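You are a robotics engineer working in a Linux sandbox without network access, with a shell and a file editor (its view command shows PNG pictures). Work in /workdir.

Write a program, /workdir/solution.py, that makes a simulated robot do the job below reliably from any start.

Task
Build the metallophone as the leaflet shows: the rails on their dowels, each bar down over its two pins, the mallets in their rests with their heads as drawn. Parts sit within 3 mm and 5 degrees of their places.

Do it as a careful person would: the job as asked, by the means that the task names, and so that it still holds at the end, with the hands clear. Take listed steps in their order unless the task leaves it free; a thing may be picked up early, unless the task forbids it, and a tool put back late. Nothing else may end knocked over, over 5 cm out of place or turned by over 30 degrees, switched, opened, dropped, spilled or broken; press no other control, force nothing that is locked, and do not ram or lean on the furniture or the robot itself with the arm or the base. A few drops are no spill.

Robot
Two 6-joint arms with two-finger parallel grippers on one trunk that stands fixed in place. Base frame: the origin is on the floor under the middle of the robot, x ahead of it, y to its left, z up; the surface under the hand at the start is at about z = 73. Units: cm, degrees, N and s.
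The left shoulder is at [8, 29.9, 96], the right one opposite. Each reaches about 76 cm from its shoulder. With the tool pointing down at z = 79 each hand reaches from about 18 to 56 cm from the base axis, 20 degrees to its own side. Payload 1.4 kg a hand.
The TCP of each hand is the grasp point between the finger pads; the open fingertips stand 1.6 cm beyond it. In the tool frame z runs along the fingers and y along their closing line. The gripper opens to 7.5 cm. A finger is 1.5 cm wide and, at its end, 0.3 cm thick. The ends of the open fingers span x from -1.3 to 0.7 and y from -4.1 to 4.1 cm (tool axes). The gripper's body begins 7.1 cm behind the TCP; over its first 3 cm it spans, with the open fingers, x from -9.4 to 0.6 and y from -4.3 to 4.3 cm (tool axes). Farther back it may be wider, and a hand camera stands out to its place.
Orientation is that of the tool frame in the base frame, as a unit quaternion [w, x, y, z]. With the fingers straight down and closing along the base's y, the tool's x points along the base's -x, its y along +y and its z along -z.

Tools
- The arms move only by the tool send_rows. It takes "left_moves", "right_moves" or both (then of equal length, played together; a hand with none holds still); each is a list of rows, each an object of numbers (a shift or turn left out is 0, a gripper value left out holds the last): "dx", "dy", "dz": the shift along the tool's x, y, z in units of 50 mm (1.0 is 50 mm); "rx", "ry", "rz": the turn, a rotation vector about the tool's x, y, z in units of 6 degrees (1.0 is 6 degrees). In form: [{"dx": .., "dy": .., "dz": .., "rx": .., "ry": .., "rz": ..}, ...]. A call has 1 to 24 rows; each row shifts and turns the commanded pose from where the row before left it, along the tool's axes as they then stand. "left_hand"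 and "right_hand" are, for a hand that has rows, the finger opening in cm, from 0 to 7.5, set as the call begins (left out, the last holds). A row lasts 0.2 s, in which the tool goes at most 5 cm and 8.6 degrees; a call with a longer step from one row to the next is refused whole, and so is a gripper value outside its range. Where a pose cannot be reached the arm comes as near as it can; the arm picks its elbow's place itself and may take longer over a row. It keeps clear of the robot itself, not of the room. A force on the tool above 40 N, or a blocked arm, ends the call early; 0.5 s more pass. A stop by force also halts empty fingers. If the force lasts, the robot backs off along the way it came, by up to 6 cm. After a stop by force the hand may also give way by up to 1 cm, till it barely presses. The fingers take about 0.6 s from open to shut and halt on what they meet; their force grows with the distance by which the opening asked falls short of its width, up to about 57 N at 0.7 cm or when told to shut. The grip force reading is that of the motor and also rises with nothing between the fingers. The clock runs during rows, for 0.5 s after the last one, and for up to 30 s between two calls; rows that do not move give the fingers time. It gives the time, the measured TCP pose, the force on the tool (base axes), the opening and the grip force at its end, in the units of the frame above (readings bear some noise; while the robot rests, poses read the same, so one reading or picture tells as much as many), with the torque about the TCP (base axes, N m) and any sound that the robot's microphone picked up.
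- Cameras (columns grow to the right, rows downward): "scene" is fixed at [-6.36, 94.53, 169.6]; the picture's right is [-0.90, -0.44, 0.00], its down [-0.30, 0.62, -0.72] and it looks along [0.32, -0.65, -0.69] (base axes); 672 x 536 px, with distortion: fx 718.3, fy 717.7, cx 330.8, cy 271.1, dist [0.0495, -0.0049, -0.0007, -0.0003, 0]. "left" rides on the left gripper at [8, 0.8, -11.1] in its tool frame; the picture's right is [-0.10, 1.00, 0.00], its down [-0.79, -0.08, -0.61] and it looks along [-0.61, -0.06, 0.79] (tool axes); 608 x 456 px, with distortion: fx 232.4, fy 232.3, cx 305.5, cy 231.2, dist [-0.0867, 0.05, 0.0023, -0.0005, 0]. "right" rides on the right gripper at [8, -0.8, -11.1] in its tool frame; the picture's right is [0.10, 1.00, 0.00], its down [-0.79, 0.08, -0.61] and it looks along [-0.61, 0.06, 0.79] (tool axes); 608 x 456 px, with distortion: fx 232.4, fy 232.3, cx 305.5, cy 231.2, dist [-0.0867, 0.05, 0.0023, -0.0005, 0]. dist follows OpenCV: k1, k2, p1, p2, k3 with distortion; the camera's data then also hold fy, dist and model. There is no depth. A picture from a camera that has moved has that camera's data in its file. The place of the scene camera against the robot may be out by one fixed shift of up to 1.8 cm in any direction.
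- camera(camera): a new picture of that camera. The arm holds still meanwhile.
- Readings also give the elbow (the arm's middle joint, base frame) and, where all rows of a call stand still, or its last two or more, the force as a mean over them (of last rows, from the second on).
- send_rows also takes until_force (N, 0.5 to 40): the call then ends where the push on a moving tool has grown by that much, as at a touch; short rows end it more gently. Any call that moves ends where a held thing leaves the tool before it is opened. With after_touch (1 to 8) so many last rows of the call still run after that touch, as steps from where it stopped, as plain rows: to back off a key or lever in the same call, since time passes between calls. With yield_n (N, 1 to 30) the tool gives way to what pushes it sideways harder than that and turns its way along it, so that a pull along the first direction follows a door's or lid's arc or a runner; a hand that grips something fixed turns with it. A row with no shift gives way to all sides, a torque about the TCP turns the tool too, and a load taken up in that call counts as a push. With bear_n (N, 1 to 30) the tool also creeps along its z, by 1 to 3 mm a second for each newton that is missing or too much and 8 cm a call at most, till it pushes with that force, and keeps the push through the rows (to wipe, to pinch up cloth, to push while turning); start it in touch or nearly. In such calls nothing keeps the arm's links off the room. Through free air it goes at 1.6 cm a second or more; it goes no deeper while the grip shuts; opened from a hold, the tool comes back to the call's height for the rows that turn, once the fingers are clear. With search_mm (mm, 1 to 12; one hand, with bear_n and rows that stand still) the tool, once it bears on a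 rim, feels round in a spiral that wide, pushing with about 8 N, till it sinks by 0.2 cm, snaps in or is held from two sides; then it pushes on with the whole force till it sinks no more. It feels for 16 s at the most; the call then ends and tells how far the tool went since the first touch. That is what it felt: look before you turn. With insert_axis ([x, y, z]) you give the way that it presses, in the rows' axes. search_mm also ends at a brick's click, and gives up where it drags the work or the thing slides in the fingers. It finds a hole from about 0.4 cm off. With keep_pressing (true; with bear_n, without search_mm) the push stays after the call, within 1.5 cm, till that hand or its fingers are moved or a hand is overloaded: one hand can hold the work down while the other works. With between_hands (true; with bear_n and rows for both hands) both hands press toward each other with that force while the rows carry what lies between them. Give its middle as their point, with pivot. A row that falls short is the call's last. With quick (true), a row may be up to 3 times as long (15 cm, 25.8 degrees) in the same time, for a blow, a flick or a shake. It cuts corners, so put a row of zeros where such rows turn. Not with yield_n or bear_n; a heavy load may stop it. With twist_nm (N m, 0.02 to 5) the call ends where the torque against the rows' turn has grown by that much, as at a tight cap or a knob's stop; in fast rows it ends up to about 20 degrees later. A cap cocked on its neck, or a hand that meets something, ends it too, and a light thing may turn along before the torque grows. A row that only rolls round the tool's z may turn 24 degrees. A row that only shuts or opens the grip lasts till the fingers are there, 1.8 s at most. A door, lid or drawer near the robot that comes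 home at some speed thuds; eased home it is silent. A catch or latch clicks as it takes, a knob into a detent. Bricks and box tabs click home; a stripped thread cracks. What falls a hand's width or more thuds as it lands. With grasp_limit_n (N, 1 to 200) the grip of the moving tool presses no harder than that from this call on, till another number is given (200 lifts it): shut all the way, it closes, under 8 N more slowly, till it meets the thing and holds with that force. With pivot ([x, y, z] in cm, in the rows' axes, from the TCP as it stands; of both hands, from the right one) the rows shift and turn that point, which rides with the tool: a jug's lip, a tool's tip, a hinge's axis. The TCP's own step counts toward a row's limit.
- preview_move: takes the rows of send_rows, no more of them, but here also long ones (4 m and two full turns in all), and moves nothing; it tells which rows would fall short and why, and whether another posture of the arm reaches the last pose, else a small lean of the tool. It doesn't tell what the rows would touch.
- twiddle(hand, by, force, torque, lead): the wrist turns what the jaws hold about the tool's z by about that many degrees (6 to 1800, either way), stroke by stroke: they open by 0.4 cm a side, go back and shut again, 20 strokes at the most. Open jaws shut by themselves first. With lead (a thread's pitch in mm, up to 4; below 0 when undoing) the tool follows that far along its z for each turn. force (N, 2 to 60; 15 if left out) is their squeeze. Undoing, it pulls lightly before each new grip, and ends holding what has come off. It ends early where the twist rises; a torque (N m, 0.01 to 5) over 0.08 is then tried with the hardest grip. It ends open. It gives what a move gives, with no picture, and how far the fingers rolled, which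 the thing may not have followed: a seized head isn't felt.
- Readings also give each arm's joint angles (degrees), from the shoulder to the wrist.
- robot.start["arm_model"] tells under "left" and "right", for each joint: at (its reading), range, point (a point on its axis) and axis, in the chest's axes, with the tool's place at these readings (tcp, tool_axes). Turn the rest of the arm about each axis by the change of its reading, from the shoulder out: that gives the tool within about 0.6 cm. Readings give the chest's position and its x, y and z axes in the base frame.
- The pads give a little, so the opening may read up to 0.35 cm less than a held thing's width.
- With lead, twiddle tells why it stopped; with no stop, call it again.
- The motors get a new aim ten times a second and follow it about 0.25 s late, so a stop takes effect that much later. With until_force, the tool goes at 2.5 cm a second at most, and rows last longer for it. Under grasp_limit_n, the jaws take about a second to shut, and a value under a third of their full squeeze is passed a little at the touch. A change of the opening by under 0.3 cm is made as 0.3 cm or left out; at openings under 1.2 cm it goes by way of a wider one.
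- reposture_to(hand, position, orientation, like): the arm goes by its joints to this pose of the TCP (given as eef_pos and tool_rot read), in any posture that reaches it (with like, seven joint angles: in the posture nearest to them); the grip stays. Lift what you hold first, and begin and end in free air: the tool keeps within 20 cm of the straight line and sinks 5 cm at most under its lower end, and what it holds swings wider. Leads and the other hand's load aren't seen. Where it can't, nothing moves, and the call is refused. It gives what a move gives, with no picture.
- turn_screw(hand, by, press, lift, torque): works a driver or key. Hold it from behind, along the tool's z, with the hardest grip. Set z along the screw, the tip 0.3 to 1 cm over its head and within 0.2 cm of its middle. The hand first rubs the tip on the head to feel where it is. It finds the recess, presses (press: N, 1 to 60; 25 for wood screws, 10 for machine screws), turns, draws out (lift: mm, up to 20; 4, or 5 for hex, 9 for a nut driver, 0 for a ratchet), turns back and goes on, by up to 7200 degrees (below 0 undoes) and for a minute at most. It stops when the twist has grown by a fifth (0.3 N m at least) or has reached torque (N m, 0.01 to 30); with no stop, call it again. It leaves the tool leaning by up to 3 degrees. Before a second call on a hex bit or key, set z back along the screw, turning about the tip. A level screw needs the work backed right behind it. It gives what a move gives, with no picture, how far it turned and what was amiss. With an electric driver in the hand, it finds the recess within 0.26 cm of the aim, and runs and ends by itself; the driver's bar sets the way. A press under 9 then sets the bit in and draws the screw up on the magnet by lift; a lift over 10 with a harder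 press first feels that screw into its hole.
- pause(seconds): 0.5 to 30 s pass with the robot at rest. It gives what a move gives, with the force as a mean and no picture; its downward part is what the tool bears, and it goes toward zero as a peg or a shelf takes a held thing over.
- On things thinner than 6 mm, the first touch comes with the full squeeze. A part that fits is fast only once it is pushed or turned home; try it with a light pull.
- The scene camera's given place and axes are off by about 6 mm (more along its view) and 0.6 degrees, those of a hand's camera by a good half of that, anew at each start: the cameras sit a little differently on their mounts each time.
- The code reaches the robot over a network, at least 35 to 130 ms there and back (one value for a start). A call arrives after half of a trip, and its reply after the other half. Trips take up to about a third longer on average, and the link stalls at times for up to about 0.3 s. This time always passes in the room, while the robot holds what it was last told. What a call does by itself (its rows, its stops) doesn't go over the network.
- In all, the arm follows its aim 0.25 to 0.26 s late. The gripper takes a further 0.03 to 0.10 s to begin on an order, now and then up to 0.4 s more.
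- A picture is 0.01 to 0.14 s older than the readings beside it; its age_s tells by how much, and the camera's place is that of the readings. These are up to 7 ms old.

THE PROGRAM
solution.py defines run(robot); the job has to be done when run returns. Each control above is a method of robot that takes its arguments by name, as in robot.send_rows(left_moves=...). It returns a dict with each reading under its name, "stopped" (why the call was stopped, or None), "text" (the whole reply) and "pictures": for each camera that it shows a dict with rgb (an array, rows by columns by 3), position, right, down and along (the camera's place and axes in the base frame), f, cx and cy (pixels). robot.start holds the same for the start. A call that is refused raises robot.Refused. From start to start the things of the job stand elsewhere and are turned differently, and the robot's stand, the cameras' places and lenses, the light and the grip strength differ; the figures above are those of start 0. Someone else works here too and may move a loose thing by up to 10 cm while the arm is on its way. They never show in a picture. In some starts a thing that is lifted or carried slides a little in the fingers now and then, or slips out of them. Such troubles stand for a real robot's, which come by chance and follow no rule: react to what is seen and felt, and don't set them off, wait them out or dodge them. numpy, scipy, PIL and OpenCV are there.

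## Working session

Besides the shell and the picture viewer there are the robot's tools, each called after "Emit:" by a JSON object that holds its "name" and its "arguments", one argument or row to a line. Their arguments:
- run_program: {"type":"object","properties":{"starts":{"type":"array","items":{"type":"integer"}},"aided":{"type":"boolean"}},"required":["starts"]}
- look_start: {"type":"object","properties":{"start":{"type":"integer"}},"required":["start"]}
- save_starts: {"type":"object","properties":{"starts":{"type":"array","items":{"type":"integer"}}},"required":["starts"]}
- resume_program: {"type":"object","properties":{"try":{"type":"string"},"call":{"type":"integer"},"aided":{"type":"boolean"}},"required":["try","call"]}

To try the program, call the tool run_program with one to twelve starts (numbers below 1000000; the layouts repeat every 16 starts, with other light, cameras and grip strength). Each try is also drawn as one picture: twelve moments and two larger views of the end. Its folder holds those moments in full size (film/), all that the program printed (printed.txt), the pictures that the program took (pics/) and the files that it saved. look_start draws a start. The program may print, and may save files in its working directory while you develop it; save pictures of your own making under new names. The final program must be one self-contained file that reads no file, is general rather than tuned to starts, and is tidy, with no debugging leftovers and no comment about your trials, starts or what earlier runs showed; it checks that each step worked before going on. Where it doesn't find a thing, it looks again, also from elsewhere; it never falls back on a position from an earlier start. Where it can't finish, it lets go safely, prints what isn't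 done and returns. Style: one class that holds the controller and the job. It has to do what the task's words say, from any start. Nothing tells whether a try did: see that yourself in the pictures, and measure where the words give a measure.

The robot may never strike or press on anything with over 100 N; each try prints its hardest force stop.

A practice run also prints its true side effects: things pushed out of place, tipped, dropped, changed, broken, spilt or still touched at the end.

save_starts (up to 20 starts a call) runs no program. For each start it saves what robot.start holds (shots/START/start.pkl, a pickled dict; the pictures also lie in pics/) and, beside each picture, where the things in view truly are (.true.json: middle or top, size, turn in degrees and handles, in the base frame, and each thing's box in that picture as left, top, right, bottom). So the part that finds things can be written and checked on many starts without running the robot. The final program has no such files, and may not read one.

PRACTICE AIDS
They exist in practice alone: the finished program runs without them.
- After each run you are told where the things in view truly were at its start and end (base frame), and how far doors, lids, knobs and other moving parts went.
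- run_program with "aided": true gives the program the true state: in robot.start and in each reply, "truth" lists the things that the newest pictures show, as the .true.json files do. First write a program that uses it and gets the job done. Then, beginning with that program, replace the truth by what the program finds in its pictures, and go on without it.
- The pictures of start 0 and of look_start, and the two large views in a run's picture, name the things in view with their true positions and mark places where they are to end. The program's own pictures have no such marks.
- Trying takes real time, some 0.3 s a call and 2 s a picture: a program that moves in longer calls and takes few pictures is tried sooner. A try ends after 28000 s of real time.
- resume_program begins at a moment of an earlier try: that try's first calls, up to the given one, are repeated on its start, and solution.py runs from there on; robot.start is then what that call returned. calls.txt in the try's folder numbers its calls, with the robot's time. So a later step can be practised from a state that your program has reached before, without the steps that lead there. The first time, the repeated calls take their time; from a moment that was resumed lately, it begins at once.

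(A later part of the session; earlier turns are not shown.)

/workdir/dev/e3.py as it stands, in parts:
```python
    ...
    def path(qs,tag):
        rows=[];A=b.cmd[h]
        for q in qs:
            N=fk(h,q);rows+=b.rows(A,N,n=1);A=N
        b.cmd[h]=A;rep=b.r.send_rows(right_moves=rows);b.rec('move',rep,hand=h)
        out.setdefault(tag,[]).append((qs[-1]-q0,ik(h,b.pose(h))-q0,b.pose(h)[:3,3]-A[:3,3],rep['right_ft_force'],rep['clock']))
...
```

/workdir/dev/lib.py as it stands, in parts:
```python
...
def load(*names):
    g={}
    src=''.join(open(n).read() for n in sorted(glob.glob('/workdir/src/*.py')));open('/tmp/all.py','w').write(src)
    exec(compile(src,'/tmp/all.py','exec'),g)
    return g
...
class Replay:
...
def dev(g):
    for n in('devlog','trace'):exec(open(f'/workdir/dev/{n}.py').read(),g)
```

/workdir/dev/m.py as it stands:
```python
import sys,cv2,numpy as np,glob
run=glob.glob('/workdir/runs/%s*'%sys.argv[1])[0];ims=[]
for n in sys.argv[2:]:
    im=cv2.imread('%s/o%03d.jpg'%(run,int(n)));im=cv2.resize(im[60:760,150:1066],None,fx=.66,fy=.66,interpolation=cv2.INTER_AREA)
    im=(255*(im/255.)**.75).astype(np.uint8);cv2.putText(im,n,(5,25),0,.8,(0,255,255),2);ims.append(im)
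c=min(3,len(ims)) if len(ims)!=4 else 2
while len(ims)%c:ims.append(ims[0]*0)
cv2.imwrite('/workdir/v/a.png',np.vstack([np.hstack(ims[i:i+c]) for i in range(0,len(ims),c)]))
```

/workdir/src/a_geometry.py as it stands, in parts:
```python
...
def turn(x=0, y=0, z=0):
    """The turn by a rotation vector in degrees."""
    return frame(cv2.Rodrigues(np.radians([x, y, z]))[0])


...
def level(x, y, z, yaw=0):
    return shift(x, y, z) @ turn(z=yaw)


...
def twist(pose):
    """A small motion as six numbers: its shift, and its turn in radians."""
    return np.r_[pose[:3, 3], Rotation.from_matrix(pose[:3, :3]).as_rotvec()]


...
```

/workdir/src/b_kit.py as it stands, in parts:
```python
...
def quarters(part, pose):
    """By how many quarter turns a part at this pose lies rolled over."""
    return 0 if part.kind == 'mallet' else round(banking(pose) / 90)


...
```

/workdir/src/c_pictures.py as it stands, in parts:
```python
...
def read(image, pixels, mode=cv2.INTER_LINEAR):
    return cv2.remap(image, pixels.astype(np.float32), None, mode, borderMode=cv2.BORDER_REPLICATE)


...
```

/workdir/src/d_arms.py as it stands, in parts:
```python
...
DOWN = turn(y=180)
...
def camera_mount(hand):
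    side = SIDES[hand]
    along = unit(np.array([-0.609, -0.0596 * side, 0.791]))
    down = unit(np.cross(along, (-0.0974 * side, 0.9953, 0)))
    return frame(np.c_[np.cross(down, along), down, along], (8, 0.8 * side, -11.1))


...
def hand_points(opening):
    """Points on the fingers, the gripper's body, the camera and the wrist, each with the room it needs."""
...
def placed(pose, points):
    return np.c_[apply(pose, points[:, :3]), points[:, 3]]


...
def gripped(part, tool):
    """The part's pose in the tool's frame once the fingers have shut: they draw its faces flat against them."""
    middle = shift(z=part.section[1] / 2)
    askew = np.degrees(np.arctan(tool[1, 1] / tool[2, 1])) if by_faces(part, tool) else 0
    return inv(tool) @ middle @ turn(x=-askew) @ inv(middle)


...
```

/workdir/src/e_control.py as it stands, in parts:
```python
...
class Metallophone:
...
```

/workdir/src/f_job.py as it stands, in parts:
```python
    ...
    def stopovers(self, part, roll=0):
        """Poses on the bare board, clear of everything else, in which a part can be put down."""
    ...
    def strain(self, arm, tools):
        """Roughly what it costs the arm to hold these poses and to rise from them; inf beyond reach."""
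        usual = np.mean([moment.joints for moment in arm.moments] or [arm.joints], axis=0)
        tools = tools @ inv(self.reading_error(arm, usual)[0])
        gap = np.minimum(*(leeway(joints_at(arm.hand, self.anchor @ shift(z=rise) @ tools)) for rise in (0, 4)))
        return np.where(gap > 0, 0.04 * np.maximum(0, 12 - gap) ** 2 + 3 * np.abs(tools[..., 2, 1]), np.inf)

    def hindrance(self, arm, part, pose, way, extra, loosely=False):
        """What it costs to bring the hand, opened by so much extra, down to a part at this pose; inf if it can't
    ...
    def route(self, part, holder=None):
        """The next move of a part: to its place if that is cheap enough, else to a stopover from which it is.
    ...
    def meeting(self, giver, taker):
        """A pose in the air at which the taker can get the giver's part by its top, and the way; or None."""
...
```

```bash
cd /workdir; cat > /tmp/q.py <<'E'
import pickle,sys,numpy as np
st,log=pickle.load(open(sys.argv[1]+'/log.pkl','rb'))
for i in range(int(sys.argv[2]),int(sys.argv[3])+1):
    k,a,r=log[i-1]
    if k=='camera':print(i,'camera',a);continue
    h='left' if 'left_moves' in a else 'right'
    print(i,h,len(a[h+'_moves']),{k:v for k,v in a.items() if 'moves' not in k},'t',r['clock'],r[h+'_eef_pos'],'w',r[h+'_width'],'g',r[h+'_gripper_force'],'F',r[h+'_ft_force'],r['stopped'])
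E
python /tmp/q.py runs/023_start48 176 200; python /tmp/q.py runs/023_start48 390 444
```

```text
176 right 3 {} t 354.7 [35.72, -2.05, 98.25] w 4.21 g 0.1 F [-2.1, -0.2, -1.5] None
177 right 4 {'right_hand': 0.0} t 356.3 [35.74, -2.03, 98.28] w 2.11 g 57.2 F [0.0, -0.6, 0.5] None
178 left 3 {'left_hand': 4.08} t 357.7 [36.6, 0.61, 96.69] w 4.08 g 0.0 F [-1.4, 0.3, -0.8] None
179 left 9 {} t 360.2 [38.42, 5.52, 101.23] w 4.08 g 0.1 F [-1.0, 0.1, -0.1] None
180 left 24 {} t 365.6 [26.38, 39.77, 98.14] w 4.08 g 0.0 F [1.0, -0.2, -0.1] None
181 left 1 {} t 366.4 [26.38, 39.77, 98.14] w 4.08 g 0.0 F [0.9, 1.0, -1.2] None
182 right 24 {'until_force': 6} t 372.1 [36.99, -1.25, 92.06] w 2.11 g 56.9 F [0.3, 0.1, 0.8] None
183 right 24 {'until_force': 6} t 377.5 [36.63, -1.43, 86.03] w 2.11 g 57.5 F [-0.7, -0.1, 1.0] None
184 right 14 {'until_force': 6} t 380.9 [36.34, -1.07, 84.64] w 2.11 g 56.6 F [0.4, 1.1, 1.3] None
185 right 3 {'right_hand': 3.6} t 382.4 [36.27, -1.15, 84.31] w 3.61 g 0.1 F [-0.6, 0.5, 2.0] None
186 right 7 {} t 384.4 [35.78, -1.63, 86.43] w 3.61 g 0.0 F [0.7, -0.1, -0.3] None
187 right 4 {} t 385.9 [35.72, -1.73, 91.95] w 3.61 g 0.0 F [1.0, 0.0, -2.8] None
188 right 20 {'right_hand': 7.5} t 390.5 [32.67, -1.08, 89.37] w 7.49 g 0.1 F [-0.8, -0.5, 0.1] None
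189 camera {'camera': 'right'}
190 right 19 {} t 400.4 [26.45, -40.18, 98.03] w 7.49 g 0.0 F [-0.5, 1.3, -0.6] None
191 left 24 {'left_hand': 7.5} t 405.8 [39.11, 3.05, 90.28] w 7.49 g 0.1 F [3.0, 0.1, -0.3] None
192 left 1 {'left_hand': 7.5} t 406.7 [39.1, 3.07, 90.25] w 7.49 g 0.0 F [-0.9, 0.8, -0.7] None
193 camera {'camera': 'left'}
194 left 24 {} t 414.2 [26.48, 39.8, 98.02] w 7.49 g 0.1 F [0.5, -0.3, -0.5] None
195 left 1 {} t 415.0 [26.44, 39.88, 98.01] w 7.49 g 0.1 F [-0.7, -0.9, -1.0] None
196 right 24 {'right_hand': 7.5} t 420.5 [38.4, -0.03, 90.26] w 7.49 g 0.1 F [-0.9, 0.0, 0.4] None
197 right 2 {'right_hand': 7.5} t 421.5 [38.41, -0.03, 90.27] w 7.49 g 0.0 F [-0.4, -0.3, -0.7] None
198 camera {'camera': 'right'}
199 right 24 {'right_hand': 3.6} t 430.0 [37.53, 0.61, 86.26] w 3.59 g 0.0 F [1.8, 2.1, 0.3] None
200 right 12 {'right_hand': 3.6} t 433.0 [37.13, 1.05, 82.1] w 3.59 g 0.1 F [1.4, 0.9, 1.1] None
390 camera {'camera': 'right'}
391 right 3 {} t 905.5 [35.42, -0.6, 95.17] w 4.21 g 0.0 F [-0.8, -1.3, 0.2] None
392 right 4 {'right_hand': 0.0} t 911.7 [35.44, -0.53, 95.18] w 2.44 g 56.9 F [0.2, -1.5, -0.1] None
393 left 3 {'left_hand': 4.029999999999999} t 917.7 [35.43, -0.41, 98.96] w 2.26 g 0.2 F [1.0, 0.1, -0.3] None
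394 left 8 {} t 919.9 [36.07, 2.01, 103.13] w 1.82 g 0.0 F [-1.4, -12.9, -5.2] None
395 left 24 {} t 922.8 [32.32, 5.09, 104.7] w 0.08 g 0.0 F [-1.5, -1.2, -0.3] stopped in row 12 (left hand): the force on the tool passed its limit at 43 N (the readings are from after the stop) (hand on the other arm); the commanded pose is now the measured one
396 right 3 {'right_hand': 3.6} t 924.2 [33.3, 4.56, 101.32] w 3.59 g 0.2 F [0.1, 0.1, -0.2] None
397 right 7 {} t 926.2 [32.88, 4.23, 103.98] w 3.59 g 0.1 F [-0.3, 0.7, 0.1] None
398 right 24 {} t 931.7 [30.73, -31.38, 99.33] w 3.59 g 0.0 F [-2.0, 0.2, -1.7] None
399 right 7 {} t 933.8 [31.31, -36.29, 97.96] w 3.59 g 0.1 F [0.0, 0.6, -0.3] None
400 left 13 {'left_hand': 7.5} t 937.0 [35.09, 8.09, 89.78] w 7.49 g 0.0 F [-0.1, 0.5, 0.4] None
401 camera {'camera': 'left'}
402 left 24 {} t 948.1 [25.84, 40.6, 98.24] w 7.49 g 0.0 F [0.2, 0.2, 0.1] None
403 right 24 {'right_hand': 7.5} t 953.5 [37.66, 2.89, 96.88] w 7.49 g 0.0 F [-2.0, 0.0, -1.2] None
404 right 4 {'right_hand': 7.5} t 955.0 [37.79, 3.6, 96.9] w 7.49 g 0.1 F [-1.1, -0.4, -0.7] None
405 camera {'camera': 'right'}
406 right 24 {} t 966.3 [31.4, -35.64, 98.14] w 7.49 g 0.0 F [-0.8, 2.1, -1.0] None
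407 right 4 {} t 967.7 [31.29, -36.44, 98.06] w 7.49 g 0.0 F [-0.6, 0.4, -0.1] None
408 left 19 {'left_hand': 7.5} t 972.1 [32.75, 2.36, 88.73] w 7.49 g 0.1 F [0.3, 0.4, 0.0] None
409 camera {'camera': 'left'}
410 left 18 {} t 979.7 [25.8, 40.55, 98.45] w 7.49 g 0.0 F [-0.3, -1.3, -0.8] None
411 right 20 {'right_hand': 7.5} t 984.3 [33.25, 5.07, 95.88] w 7.49 g 0.0 F [-1.3, -1.0, -0.3] None
412 camera {'camera': 'right'}
413 right 24 {} t 992.3 [31.31, -36.5, 97.91] w 7.49 g 0.1 F [-0.8, 0.5, -0.8] None
414 left 23 {'left_hand': 3.6} t 997.6 [33.56, 38.57, 81.05] w 3.59 g 0.0 F [0.4, 0.8, 0.1] None
415 camera {'camera': 'left'}
416 left 7 {} t 1000.1 [33.1, 38.64, 78.62] w 3.59 g 0.1 F [-0.2, -1.2, 0.3] None
417 camera {'camera': 'left'}
418 left 7 {} t 1002.5 [33.13, 38.71, 78.05] w 3.59 g 0.0 F [0.1, 0.6, 0.9] None
419 left 8 {} t 1004.8 [33.06, 38.77, 77.19] w 3.59 g 0.0 F [-1.2, -1.2, 7.5] None
420 left 4 {'left_hand': 0.0} t 1006.4 [33.49, 38.9, 77.2] w 0.0 g 44.1 F [-0.4, 0.0, 3.6] None
421 left 3 {'left_hand': 3.6} t 1008.4 [33.54, 38.88, 77.29] w 3.59 g 0.0 F [0.1, 0.2, 0.4] None
422 left 7 {} t 1010.5 [32.93, 38.68, 79.58] w 3.59 g 0.0 F [-0.1, 0.0, -1.0] None
423 left 3 {} t 1011.9 [32.2, 39.46, 84.77] w 3.59 g 0.0 F [0.2, -0.2, -0.1] None
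424 left 7 {'left_hand': 3.6} t 1014.0 [33.28, 37.02, 81.01] w 3.59 g 0.0 F [-0.4, 0.0, 1.4] None
425 camera {'camera': 'left'}
426 left 7 {} t 1016.5 [33.21, 37.05, 78.48] w 3.59 g 0.1 F [-0.5, 0.1, 1.1] None
427 camera {'camera': 'left'}
428 left 7 {} t 1019.2 [33.18, 37.17, 77.89] w 3.59 g 0.1 F [-0.2, -0.5, 0.1] None
429 left 7 {} t 1021.2 [33.28, 37.2, 77.07] w 3.59 g 0.1 F [-1.0, -0.8, 7.9] None
430 left 4 {'left_hand': 0.0} t 1023.0 [33.77, 37.29, 77.08] w 0.0 g 44.0 F [-0.2, 0.2, 4.8] None
431 left 3 {'left_hand': 3.6} t 1024.8 [33.83, 37.27, 77.15] w 3.59 g 0.1 F [-0.8, -1.5, 0.3] None
432 left 7 {} t 1026.9 [33.07, 37.17, 79.54] w 3.59 g 0.0 F [-0.1, 0.9, -0.2] None
433 left 3 {} t 1028.5 [32.36, 38.17, 84.59] w 3.59 g 0.1 F [-0.1, -1.1, -0.4] None
434 left 9 {'left_hand': 3.6} t 1031.0 [33.8, 41.15, 81.39] w 3.59 g 0.0 F [-0.3, -0.3, 0.1] None
435 camera {'camera': 'left'}
436 left 7 {} t 1033.5 [33.31, 41.04, 79.01] w 3.59 g 0.1 F [0.1, 0.4, -0.4] None
437 camera {'camera': 'left'}
438 left 7 {} t 1036.0 [33.39, 41.14, 78.49] w 3.59 g 0.1 F [0.0, 0.3, 0.2] None
439 left 10 {} t 1038.7 [33.42, 41.28, 76.96] w 3.59 g 0.1 F [-0.1, -0.6, 5.6] None
440 left 4 {'left_hand': 0.0} t 1040.3 [33.59, 41.37, 76.67] w 0.0 g 44.1 F [0.3, 0.1, 2.9] None
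441 left 3 {'left_hand': 3.6} t 1046.3 [33.72, 41.45, 76.68] w 0.18 g 0.0 F [-0.3, -0.2, 3.0] None
442 left 7 {} t 1048.3 [33.19, 41.15, 79.43] w 0.18 g 0.0 F [1.6, 0.2, -1.9] None
443 left 3 {} t 1049.9 [32.4, 42.03, 84.71] w 0.18 g 0.1 F [1.4, 0.7, -0.9] None
444 left 6 {'left_hand': 3.6} t 1051.7 [33.06, 35.07, 81.19] w 0.18 g 0.0 F [-0.9, 0.4, 0.9] None
```

```bash
cd /workdir; python dev/m.py 023_start48 417 427 437 445; python - <<'E'
import pickle
st,log=pickle.load(open('runs/023_start48/log.pkl','rb'))
for i in (392,393,394,441,444):print(i,log[i-1][2]['text'][:400].replace('\n',' | '))
E
awk '$1>=464 && $1<=510' runs/023_start48/printed.txt | cut -c1-180
```

```text
392 clock: 911.7 | left_eef_pos: [35.46, -0.41, 98.96] | left_tool_rot: [-0.287, -0.524, 0.751, -0.28] | left_ft_force: [0.2, 1.0, -0.8] | left_mean force: [0.47, 0.41, -0.38] | left_wrist_torque: [-0.03, -0.03, -0.07] | left_width: 2.03 | left_gripper_force: 56.5 | left_joint angles: [25.3, 18.3, 0.0, 101.2, 45.2, 44.6, 101.5] | left_elbow: [15.3, 25.61, 121.09] | right_eef_pos: [35.44, -0.53, 95.18] | right_tool_rot: [0.
393 clock: 917.7 | left_eef_pos: [35.43, -0.41, 98.96] | left_tool_rot: [-0.288, -0.523, 0.751, -0.281] | left_ft_force: [1.0, 0.1, -0.3] | left_mean force: [0.55, 0.57, 0.16] | left_wrist_torque: [0.03, 0.0, -0.04] | left_width: 2.26 | left_gripper_force: 0.2 | left_joint angles: [25.4, 18.3, 0.0, 101.3, 45.2, 44.6, 101.5] | left_elbow: [15.3, 25.61, 121.09] | right_eef_pos: [35.44, -0.51, 95.18] | right_tool_rot: [0.561,
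394 clock: 919.9 | left_eef_pos: [36.07, 2.01, 103.13] | left_tool_rot: [-0.291, -0.501, 0.761, -0.293] | left_ft_force: [-1.4, -12.9, -5.2] | left_wrist_torque: [-0.27, -0.37, 0.57] | left_width: 1.82 | left_gripper_force: 0.0 | left_joint angles: [21.1, 17.7, 0.0, 93.0, 58.5, 42.2, 92.6] | left_elbow: [15.29, 26.38, 121.2] | right_eef_pos: [36.24, 1.41, 99.44] | right_tool_rot: [0.612, -0.485, 0.522, 0.345] | right_ft_fo
441 clock: 1046.3 | left_eef_pos: [33.72, 41.45, 76.68] | left_tool_rot: [0.035, -0.685, 0.727, 0.03] | left_ft_force: [-0.3, -0.2, 3.0] | left_mean force: [0.74, 0.69, 2.16] | left_wrist_torque: [0.01, 0.01, 0.03] | left_width: 0.18 | left_gripper_force: 0.0 | left_joint angles: [-27.1, 26.6, 0.0, 124.5, 26.1, 94.5, 59.4] | left_elbow: [18.29, 36.28, 119.6] | right_eef_pos: [31.37, -36.56, 98.01] | right_tool_rot: [0.208,
444 clock: 1051.7 | left_eef_pos: [33.06, 35.07, 81.19] | left_tool_rot: [0.056, -0.681, 0.728, 0.063] | left_ft_force: [-0.9, 0.4, 0.9] | left_wrist_torque: [-0.02, 0.0, 0.02] | left_width: 0.18 | left_gripper_force: 0.0 | left_joint angles: [-13.6, 13.9, 0.0, 129.0, 35.0, 99.5, 72.4] | left_elbow: [14.1, 32.02, 121.6] | right_eef_pos: [31.37, -36.57, 98.01] | right_tool_rot: [0.208, -0.107, 0.97, 0.063] | right_ft_force:
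464 1097   spot green bar [-1.   14.71  1.83] 31 tilt 18 0.61/0.50 0.52/0.00 0.81 cam 0.68/1054 d0.11/0.2 box 0.67 0.2,0.3,-0.0 bank 0
464 1097  found True
464 1097 ROUTE teal bar right final c0 t25/25 l20/17  0s
467 1110   recheck True cam 0.71/919 d0.05/0.3 box 0.73 0.2,0.6,-0.1 0.80 0.86 [-0.06 -0.61 -0.   -0.    0.   14.57]
467 1110  PICK FAILED 3.59
467 1110 ROUTE teal bar right final c0 t25/25 l23/16  0s
469 1114   recheck True cam 0.73/1065 d0.07/0.1 box 0.76 0.2,0.8,-0.1 0.76 0.74 [ 0.02 -0.   -0.   -0.    0.    0.08]
471 1118   recheck True cam 0.69/883 d0.06/0.1 box 0.72 0.2,1.0,-0.1 0.71 0.69 [ 0.    0.02 -0.   -0.   -0.    0.01]
476 1132  PICK FAILED 3.59
476 1132 ROUTE teal bar right final c4 t20/20 l22/16 flush 0s
479 1136   recheck True cam 0.74/995 d0.05/0.1 box 0.80 0.1,1.2,-0.1 0.85 0.85 [ 0.  0.  0.  0. -0.  0.]
481 1139   recheck True cam 0.72/860 d0.03/0.0 box 0.76 0.2,1.3,-0.2 0.76 0.75 [ 0.01  0.01 -0.   -0.    0.    0.04]
486 1152  PICK FAILED 3.59
486 1152 ROUTE teal bar right final c5 t30/30 l23/17 flush 0s
489 1157   recheck True cam 0.72/1176 d0.15/0.3 box 0.74 0.2,1.2,-0.2 0.81 0.80 [-0.03 -0.01  0.   -0.   -0.    0.09]
491 1160   recheck True cam 0.70/1070 d0.11/0.2 box 0.72 0.1,1.4,-0.2 0.74 0.71 [-0.01 -0.02 -0.   -0.   -0.   -0.08]
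497 1175  PICK FAILED 3.59
497 1175 ROUTE teal bar right final c6 t18/18 l31/15  0s
500 1180   recheck True cam 0.75/684 d0.13/0.3 box 0.80 0.1,1.4,-0.1 0.86 0.86 [ 0.02  0.02  0.    0.   -0.    0.07]
502 1183   recheck True cam 0.73/668 d0.16/0.3 box 0.79 0.1,1.5,-0.1 0.76 0.76 [ 0.    0.02 -0.   -0.    0.   -0.01]
507 1196  PICK FAILED 3.59
507 1196 ROUTE blue bar left final c0 t10/10 l29/20  0s
```

View /workdir/v/a.png

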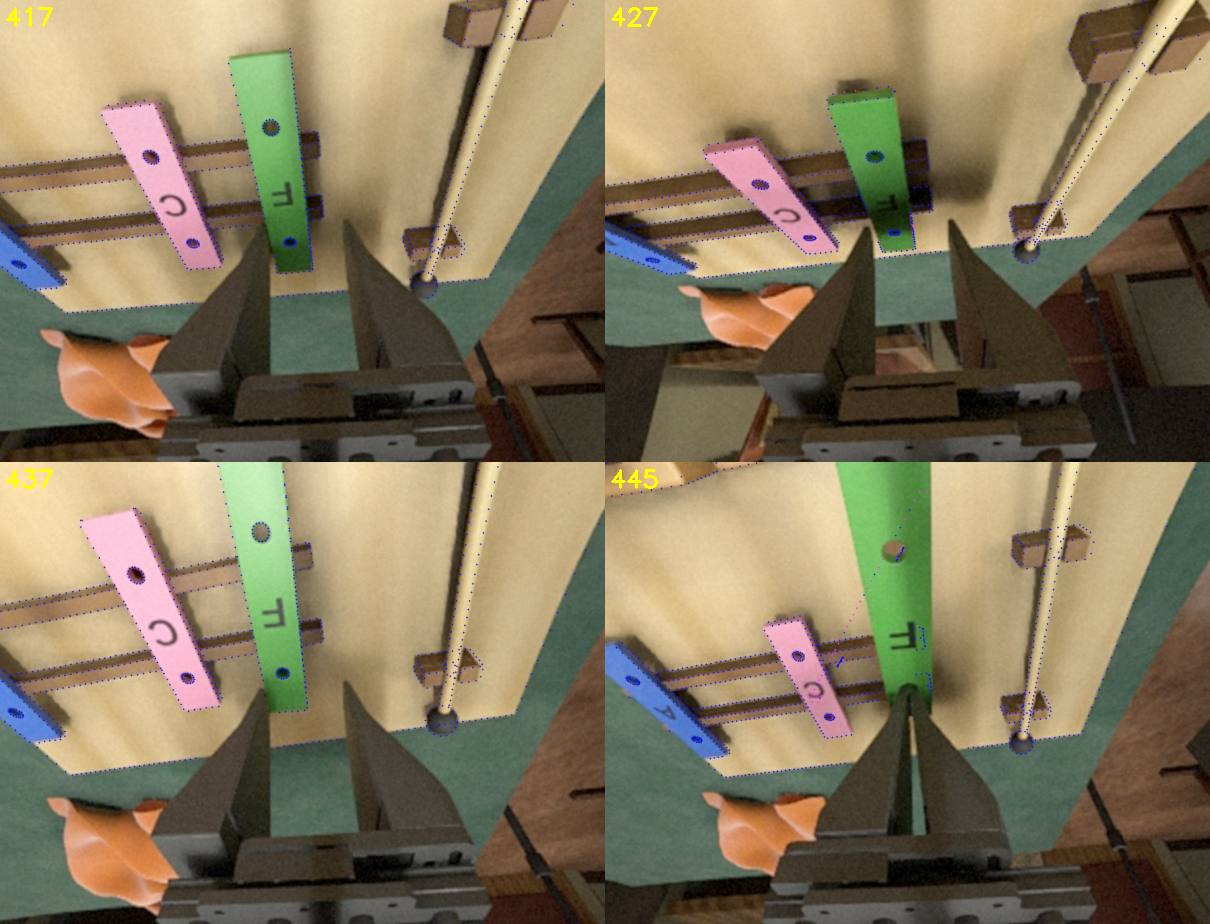

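```bash
cd /workdir; cat dev/lib.py | head -30; cat > /tmp/q2.py <<'E'
import pickle,sys,glob,numpy as np
sys.path.insert(0,'/workdir/dev')
exec(''.join(open(f).read() for f in sorted(glob.glob('/workdir/src/*.py'))))
np.set_printoptions(precision=2,suppress=True,linewidth=200)
last=None
for f in sorted(glob.glob(sys.argv[1]+'/state*.pkl'),key=lambda f:int(f.split('state')[-1][:-4])):
    s=pickle.load(open(f,'rb'))
    t=[(a.hand,round(a.calibration,2),(inv(camera_mount(a.hand))@a.mount)[:3,3].round(2).tolist(),np.degrees(twist(inv(camera_mount(a.hand))@a.mount)[3:]).round(1).tolist()) for a in s['arms']]
    if t!=last:print(f[-12:],t)
    last=t
E
for r in runs/023_start48 runs/023_start51 runs/019_start3[458] runs/019_start4[027]; do echo $r; python /tmp/q2.py $r; done
```

```text
import glob,pickle,json,sys,time
def load(*names):
    g={}
    src=''.join(open(n).read() for n in sorted(glob.glob('/workdir/src/*.py')));open('/tmp/all.py','w').write(src)
    exec(compile(src,'/tmp/all.py','exec'),g)
    return g
import numpy as np, cv2
np.set_printoptions(suppress=True,linewidth=200,precision=2)
def campose(p):
    from scipy.spatial.transform import Rotation
    M=np.eye(4);M[:3,:3]=Rotation.from_matrix(np.array([p['right'],p['down'],p['along']]).T).as_matrix();M[:3,3]=p['position'];return M
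def draw(g,view,fits,z=2,crop=None):
    im=cv2.resize(view.rgb.astype(np.uint8),None,fx=z,fy=z,interpolation=cv2.INTER_CUBIC)
    hm=cv2.resize(view.hidden.astype(np.uint8),None,fx=z,fy=z,interpolation=cv2.INTER_NEAREST)
    cv2.drawContours(im,cv2.findContours(hm,cv2.RETR_LIST,cv2.CHAIN_APPROX_NONE)[0],-1,(120,120,255),1)
    for P,met in fits:
        for u,m in zip(g['project'](view,P),met):
            cv2.circle(im,tuple(np.round((u+.5)*z-.5).astype(int)),1,(0,0,255) if m>.5 else (255,0,255),-1)
    if crop: im=im[crop[2]*z:crop[3]*z,crop[0]*z:crop[1]*z]
    return im
class Replay:
    class Refused(Exception):pass
    def __init__(s,run):
        s.start,s.rec=pickle.load(open(glob.glob(f'/workdir/runs/{run}*/log.pkl')[0],'rb'));s.i=0
    def nxt(s,k):
        kk,a,r=s.rec[s.i];s.i+=1;assert kk==k,(s.i,kk,k);return r
    def camera(s,**a):return s.nxt('camera')
    def send_rows(s,**a):return s.nxt('send_rows')
def dev(g):
    for n in('devlog','trace'):exec(open(f'/workdir/dev/{n}.py').read(),g)
runs/023_start48
state013.pkl [('left', np.float64(0.85), [-0.02, 0.18, 0.31], [0.0, 0.0, 0.0]), ('right', np.float64(0.84), [0.25, 0.27, 0.39], [-0.0, 0.1, 0.1])]
state317.pkl [('left', np.float64(0.85), [-0.02, 0.18, 0.31], [0.0, 0.0, 0.0]), ('right', np.float64(0.84), [0.24, 0.29, 0.36], [0.0, 0.1, 0.1])]
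state412.pkl [('left', np.float64(0.85), [-0.02, 0.18, 0.31], [0.0, 0.0, 0.0]), ('right', np.float64(0.85), [0.25, 0.28, 0.39], [-0.0, 0.1, 0.1])]
state888.pkl [('left', np.float64(0.85), [-0.02, 0.18, 0.31], [0.0, 0.0, 0.0]), ('right', np.float64(0.85), [0.25, 0.28, 0.38], [-0.0, 0.1, 0.1])]
runs/023_start51
state013.pkl [('left', np.float64(0.83), [0.02, 0.04, -0.06], [0.1, 0.0, 0.1]), ('right', np.float64(0.85), [0.01, 0.17, -0.63], [0.0, 0.0, 0.0])]
state158.pkl [('left', np.float64(0.86), [0.02, 0.03, -0.0], [0.1, 0.0, 0.1]), ('right', np.float64(0.85), [0.01, 0.17, -0.63], [0.0, 0.0, 0.0])]
runs/019_start34
state013.pkl [('left', np.float64(0.85), [-0.0, 0.19, 0.72], [0.0, 0.0, 0.1]), ('right', np.float64(0.84), [-0.01, 0.26, -0.12], [-0.0, 0.0, 0.0])]
runs/019_start35
state013.pkl [('left', np.float64(0.84), [-0.05, 0.2, 1.1], [0.0, 0.1, 0.4]), ('right', np.float64(0.85), [0.12, 0.0, -0.65], [0.0, 0.0, -0.1])]
state099.pkl [('left', np.float64(0.85), [-0.05, 0.2, 1.13], [0.0, 0.1, 0.3]), ('right', np.float64(0.85), [0.12, 0.0, -0.65], [0.0, 0.0, -0.1])]
runs/019_start38
state013.pkl [('left', np.float64(0.86), [-0.1, -0.14, -0.32], [0.1, -0.0, 0.0]), ('right', np.float64(0.86), [0.17, -0.45, 0.25], [0.1, 0.1, 0.1])]
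runs/019_start40
state013.pkl [('left', np.float64(0.85), [0.17, -0.12, 0.23], [0.1, 0.1, 0.1]), ('right', np.float64(0.85), [0.12, -0.07, 0.04], [0.1, 0.0, 0.0])]
runs/019_start42
state013.pkl [('left', np.float64(0.84), [0.0, -0.39, 0.32], [0.1, 0.0, 0.0]), ('right', np.float64(0.85), [0.12, 0.09, -0.08], [-0.0, 0.1, 0.1])]
runs/019_start47
state013.pkl [('left', np.float64(0.85), [0.1, 0.39, -0.52], [-0.0, 0.1, 0.1]), ('right', np.float64(0.82), [0.13, 0.03, 0.04], [-0.0, 0.1, 0.1])]
state120.pkl [('left', np.float64(0.85), [0.1, 0.38, -0.52], [0.0, 0.1, 0.2]), ('right', np.float64(0.84), [0.14, 0.03, 0.06], [-0.0, 0.1, 0.1])]
```

```bash
cd /workdir; python - <<'E'
import pickle,cv2,numpy as np
st,log=pickle.load(open('runs/023_start48/log.pkl','rb'))
ims=[]
last=None
for n in (160,417,1100,322,471,0):
    if not n:
        for n in range(len(log),0,-1):
            if log[n-1][0]=='camera' and log[n-1][1]['camera']=='right' and abs([r for k,_,r in log[:n] if k!='camera'][-1]['right_width']-3.59)<.05:break
    while log[n-1][0]!='camera':n-=1
    p=list(log[n-1][2]['pictures'].values())[0];h=log[n-1][1]['camera']
    w=[r for k,_,r in log[:n] if k!='camera'][-1][h+'_width']
    im=np.ascontiguousarray(np.asarray(p['rgb'])[150:400,200:420,::-1]);im=cv2.resize(im,None,fx=2,fy=2)
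    cv2.line(im,(211,0),(211,500),(0,255,0));cv2.putText(im,'%d %s %.2f'%(n,h,w),(5,25),0,.8,(0,255,255),2);ims.append(im)
cv2.imwrite('v/a.png',np.vstack([np.hstack(ims[:3]),np.hstack(ims[3:])]))
E
```

```text
(no output)
```

View /workdir/v/a.png

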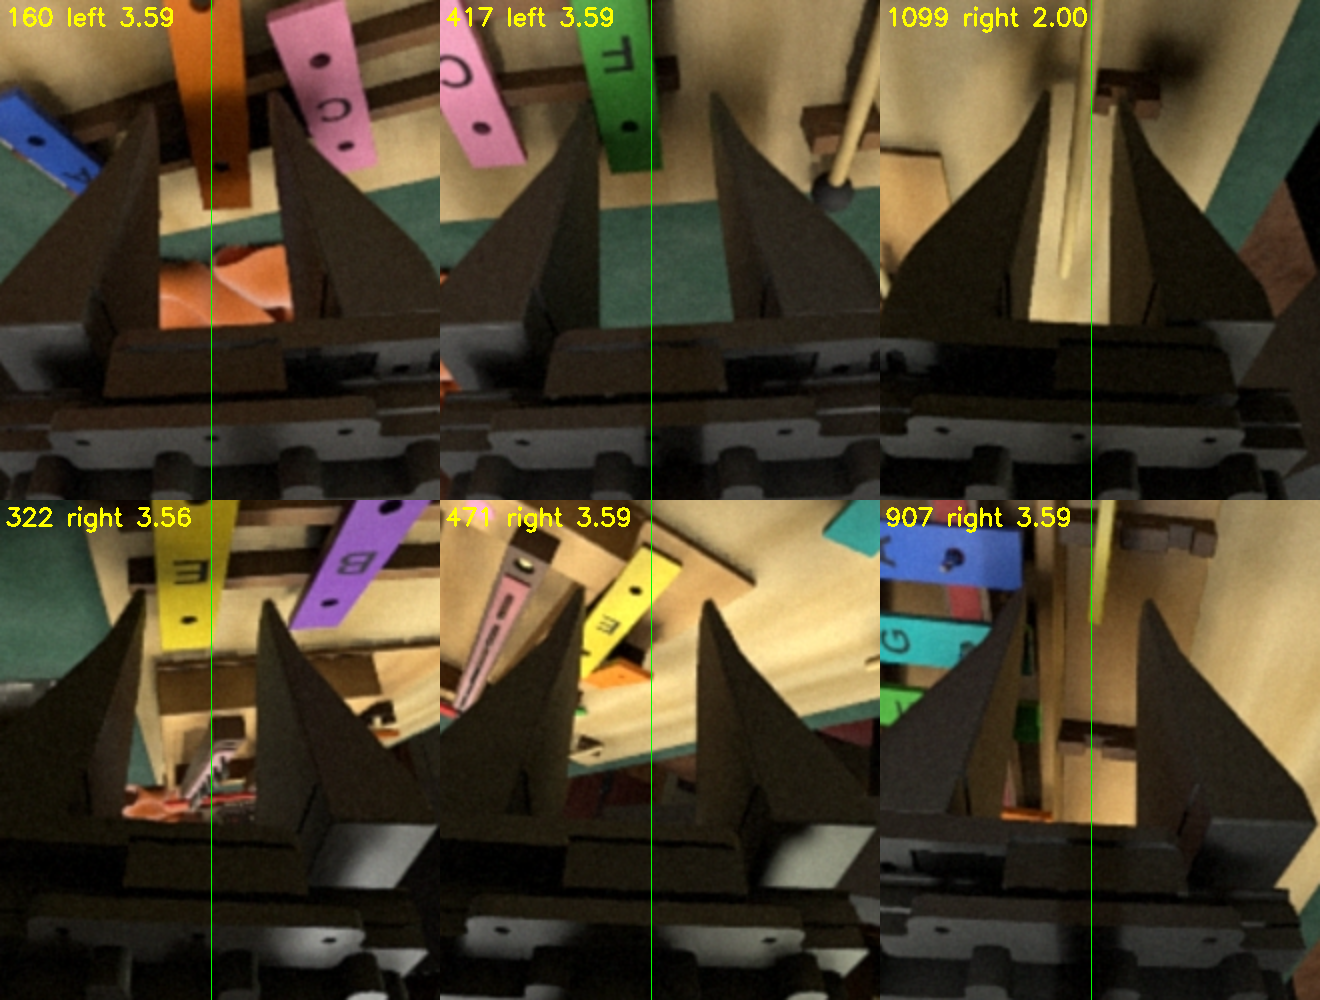

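```bash
cd /workdir; python dev/m.py 023_start48 380 384 386 390; cat > /tmp/q3.py <<'E'
import pickle,sys,glob,numpy as np
exec(''.join(open(f).read() for f in sorted(glob.glob('/workdir/src/*.py'))))
np.set_printoptions(precision=2,suppress=True,linewidth=200)
for f in sorted(glob.glob(sys.argv[1]+'/state*.pkl'),key=lambda f:int(f.split('state')[-1][:-4]))[:22]:
    s=pickle.load(open(f,'rb'))
    print(f[-12:],*[np.r_[twist(inv(a.sent)@a.read)[:3],np.degrees(twist(inv(a.sent)@a.read)[3:])] for a in s['arms']])
E
python /tmp/q3.py runs/023_start48; python /tmp/q3.py runs/019_start35; python - <<'E'
import pickle
st,log=pickle.load(open('/workdir/runs/023_start48/log.pkl','rb'))
for i in (227,395):print(i,log[i-1][2]['stopped'])
E
```

```text
state013.pkl [-0.11  0.02  0.07 -0.41  0.16 -0.21] [-0.02 -0.04 -0.06  0.24 -0.48  0.23]
state054.pkl [-0.12 -0.25 -0.37  0.56 -0.12 -0.06] [-0.04 -0.21  0.1   0.12 -0.    0.08]
state096.pkl [ 0.08 -0.17  0.17  0.56  0.45  0.  ] [-0.   -0.19  0.08  0.12 -0.    0.08]
state139.pkl [ 0.08 -0.17  0.3   0.23  0.37  0.21] [-0.18 -0.12 -0.07  0.52  0.02 -0.06]
state317.pkl [-0.1   0.06  0.02 -0.57  0.04  0.44] [-0.15  0.22 -0.32 -0.68 -0.05  0.41]
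state412.pkl [ 0.47  0.6  -0.61 -1.6   0.52 -0.68] [ -0.16   5.61  -5.78  -8.17 -12.15  -9.65]
state464.pkl [-0.13 -0.07  0.07 -0.13  0.15  0.21] [ -5.2    3.58   1.1   -7.5  -12.75  -8.8 ]
state507.pkl [-0.13  0.16 -0.11 -0.15 -0.2  -0.27] [ -6.83  -6.15  -4.16  10.59  -0.16 -12.97]
state551.pkl [ 0.09  0.09  0.39 -0.25  0.36 -0.14] [ -5.16   3.55   1.05  -7.77 -12.48  -8.87]
state606.pkl [-0.02 -0.09 -0.1  -0.13  0.19 -0.27] [ -9.37  -6.23  -5.3   11.6   -5.82 -10.11]
state662.pkl [ 0.1  -0.05  0.26 -0.39  0.15 -0.15] [ -4.87   3.73   1.09  -7.67 -12.46  -8.34]
state727.pkl [ 0.11 -0.08  0.28  0.02  0.24 -0.18] [ -5.     3.68   1.04  -7.63 -12.36  -8.12]
state755.pkl [-0.06 -0.11 -0.08 -0.33 -0.14 -0.07] [ -5.15   4.26  -3.62  -0.11 -12.75 -10.39]
state790.pkl [ 0.02 -0.06  0.3   0.09  0.14 -0.24] [ -4.89   3.64   1.09  -7.35 -12.72  -8.03]
state844.pkl [-0.22 -0.06 -0.15  0.31  0.15 -0.16] [-0.08 -0.06 -0.04  0.26 -0.6   0.03]
state888.pkl [ 0.1  -0.05  0.11 -0.41  0.15 -0.12] [-0.01 -0.   -0.13  0.23  0.19  0.29]
tate1002.pkl [-0.14  0.12 -0.14  0.03 -0.09 -0.16] [-0.01 -0.    0.22 -0.04 -0.2  -0.15]
tate1022.pkl [-0.09 -0.05 -0.01  0.09  0.01  0.35] [-0.07 -0.16 -0.02  0.37 -0.61  0.33]
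tate1051.pkl [-0.24  0.07 -0.12 -0.4  -0.12 -0.2 ] [-0.29 -0.15 -0.34  0.36 -0.66 -0.16]
tate1070.pkl [-0.25  0.07 -0.14 -0.28 -0.12 -0.21] [-0.08 -0.31 -0.26  0.52  0.02 -0.23]
tate1085.pkl [-0.26  0.07 -0.14 -0.28 -0.12 -0.21] [-0.2  -0.27 -0.2   0.4  -0.19 -0.26]
state013.pkl [-0.19  0.14  0.07 -0.59 -0.18 -0.18] [-0.    0.05 -0.11 -0.09 -0.24  0.04]
state099.pkl [ 0.06 -0.19  0.02  0.88 -0.99  0.13] [ 0.08  0.1   0.01 -0.47 -0.01 -0.16]
state134.pkl [-0.   -0.16  0.06  0.13 -0.04 -0.13] [-0.07 -0.05  0.24  0.09 -0.24 -0.07]
state177.pkl [ 0.11 -0.2   0.26  0.09  0.23 -0.16] [-0.06 -0.09 -0.13  0.15 -0.28 -0.05]
state200.pkl [-0.01 -0.25  0.15  0.25  0.29  0.27] [-0.05 -0.1  -0.13  0.15 -0.28 -0.05]
state258.pkl [ 0.02 -0.25  0.3   0.29  0.02 -0.27] [-0.14  0.11 -0.06 -0.14 -0.69  0.07]
state283.pkl [ 0.08 -0.14  0.32  0.18  0.37 -0.14] [-0.16  0.08 -0.08 -0.14 -0.69  0.07]
state313.pkl [-0.16  0.18  0.1  -0.18 -0.26 -0.28] [-0.11 -0.02  0.12  0.35 -0.07 -0.06]
state341.pkl [ 0.13 -0.14  0.45 -0.09  0.29 -0.12] [-0.01 -0.07 -0.04  0.18 -0.31  0.14]
state367.pkl [-0.04 -0.23  0.   -0.17 -0.37 -0.25] [-0.19 -0.02  0.06 -0.04 -0.17 -0.19]
state400.pkl [ 0.18  0.14  0.46 -0.29  0.22 -0.26] [-0.28 -0.22 -0.05 -0.07 -0.4   0.14]
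state426.pkl [-0.12 -0.01  0.49  0.11 -0.03  0.2 ] [-0.28 -0.23 -0.08 -0.07 -0.4   0.14]
state451.pkl [-0.13 -0.04  0.1  -0.02 -0.24  0.19] [ 0.37  0.05  0.46 -0.02  0.42  0.11]
227 stopped in row 7 (left hand): the force on the tool changed by as much as was asked; the commanded pose now lies on the row's line, as far along as the tool got
395 stopped in row 12 (left hand): the force on the tool passed its limit at 43 N (the readings are from after the stop) (hand on the other arm); the commanded pose is now the measured one
```

View /workdir/v/a.png

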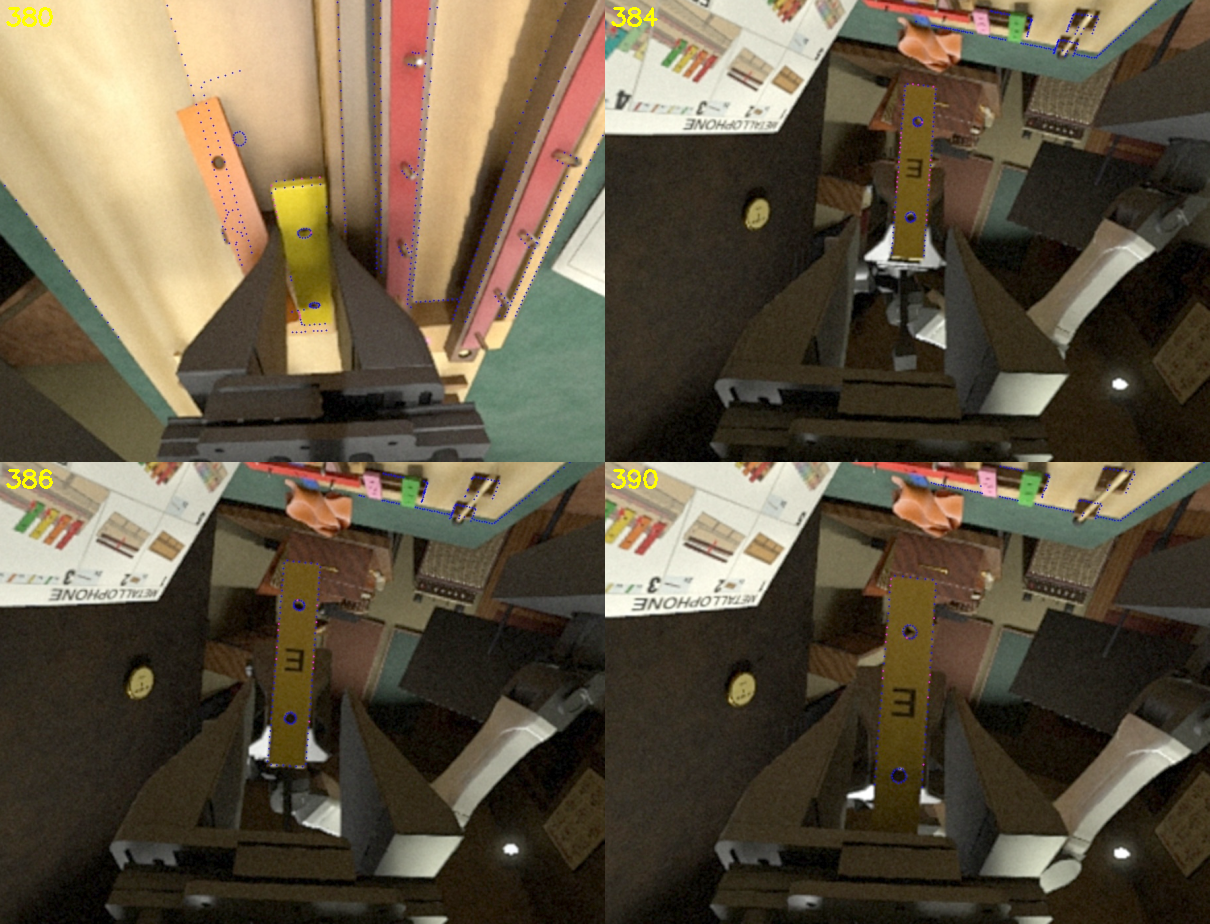

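```bash
cd /workdir; cat > dev/t24.py <<'E'
from lib import *
g=load();dev(g);globals().update({k:v for k,v in g.items() if not k.startswith('__')})
def state(run,n):
    r=Replay(run);s=Metallophone(r);vars(s).update(pickle.load(open(glob.glob(f'/workdir/runs/{run}*')[0]+'/state%03d.pkl'%n,'rb')));return s
if __name__=='__main__':
    s=state('023_start48',139);p=s.bars[1]
    p.pose=level(6.48,26.18,1.86,72)@turn(x=180)
    m=s.route(p);giver=m.arm;taker=[a for a in s.arms if a is not giver][0]
    giver.load,giver.grip,giver.opening=p,gripped(p,m.way.tool),2.08
    pose,way=s.meeting(giver,taker);print(way.tool,way.cost)
    giver.load=None;taker.load,taker.grip,taker.opening=p,gripped(p,way.tool),2.1
    poses=s.stopovers(p,90*quarters(p,DOWN@taker.grip));print(len(poses))
    st=s.strain(taker,np.array(poses)@way.tool);print(np.isfinite(st).sum())
    s.hindrances={};print([s.hindrance(taker,p,q,way,.9,True) for q,c in zip(poses,st) if np.isfinite(c)][:30])
    hand=placed(poses[0]@way.tool,hand_points(3.1));print(hand[np.argsort(hand[:,2]-hand[:,3])[:8]])
E
cd dev; python t24.py
```

```text
[[ 0.77 -0.    0.64 -3.37]
 [-0.   -1.   -0.    0.  ]
 [ 0.64  0.   -0.77  1.11]
 [ 0.    0.    0.    1.  ]] 4.76
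134
25
[inf, inf, inf, inf, inf, inf, inf, inf, inf, inf, inf, inf, inf, inf, inf, inf, inf, inf, inf, inf, inf, inf, inf, inf, inf]
[[-15.55 -24.58  -0.35   0.38]
 [-17.75 -24.58  -0.35   0.38]
 [-10.25 -24.58  -0.35   0.38]
 [-12.45 -24.58  -0.35   0.38]
 [-15.55 -27.07   0.43   0.9 ]
 [-14.   -27.07   0.43   0.9 ]
 [-17.1  -27.07   0.43   0.9 ]
 [ -7.8  -27.07   0.43   0.9 ]]
```

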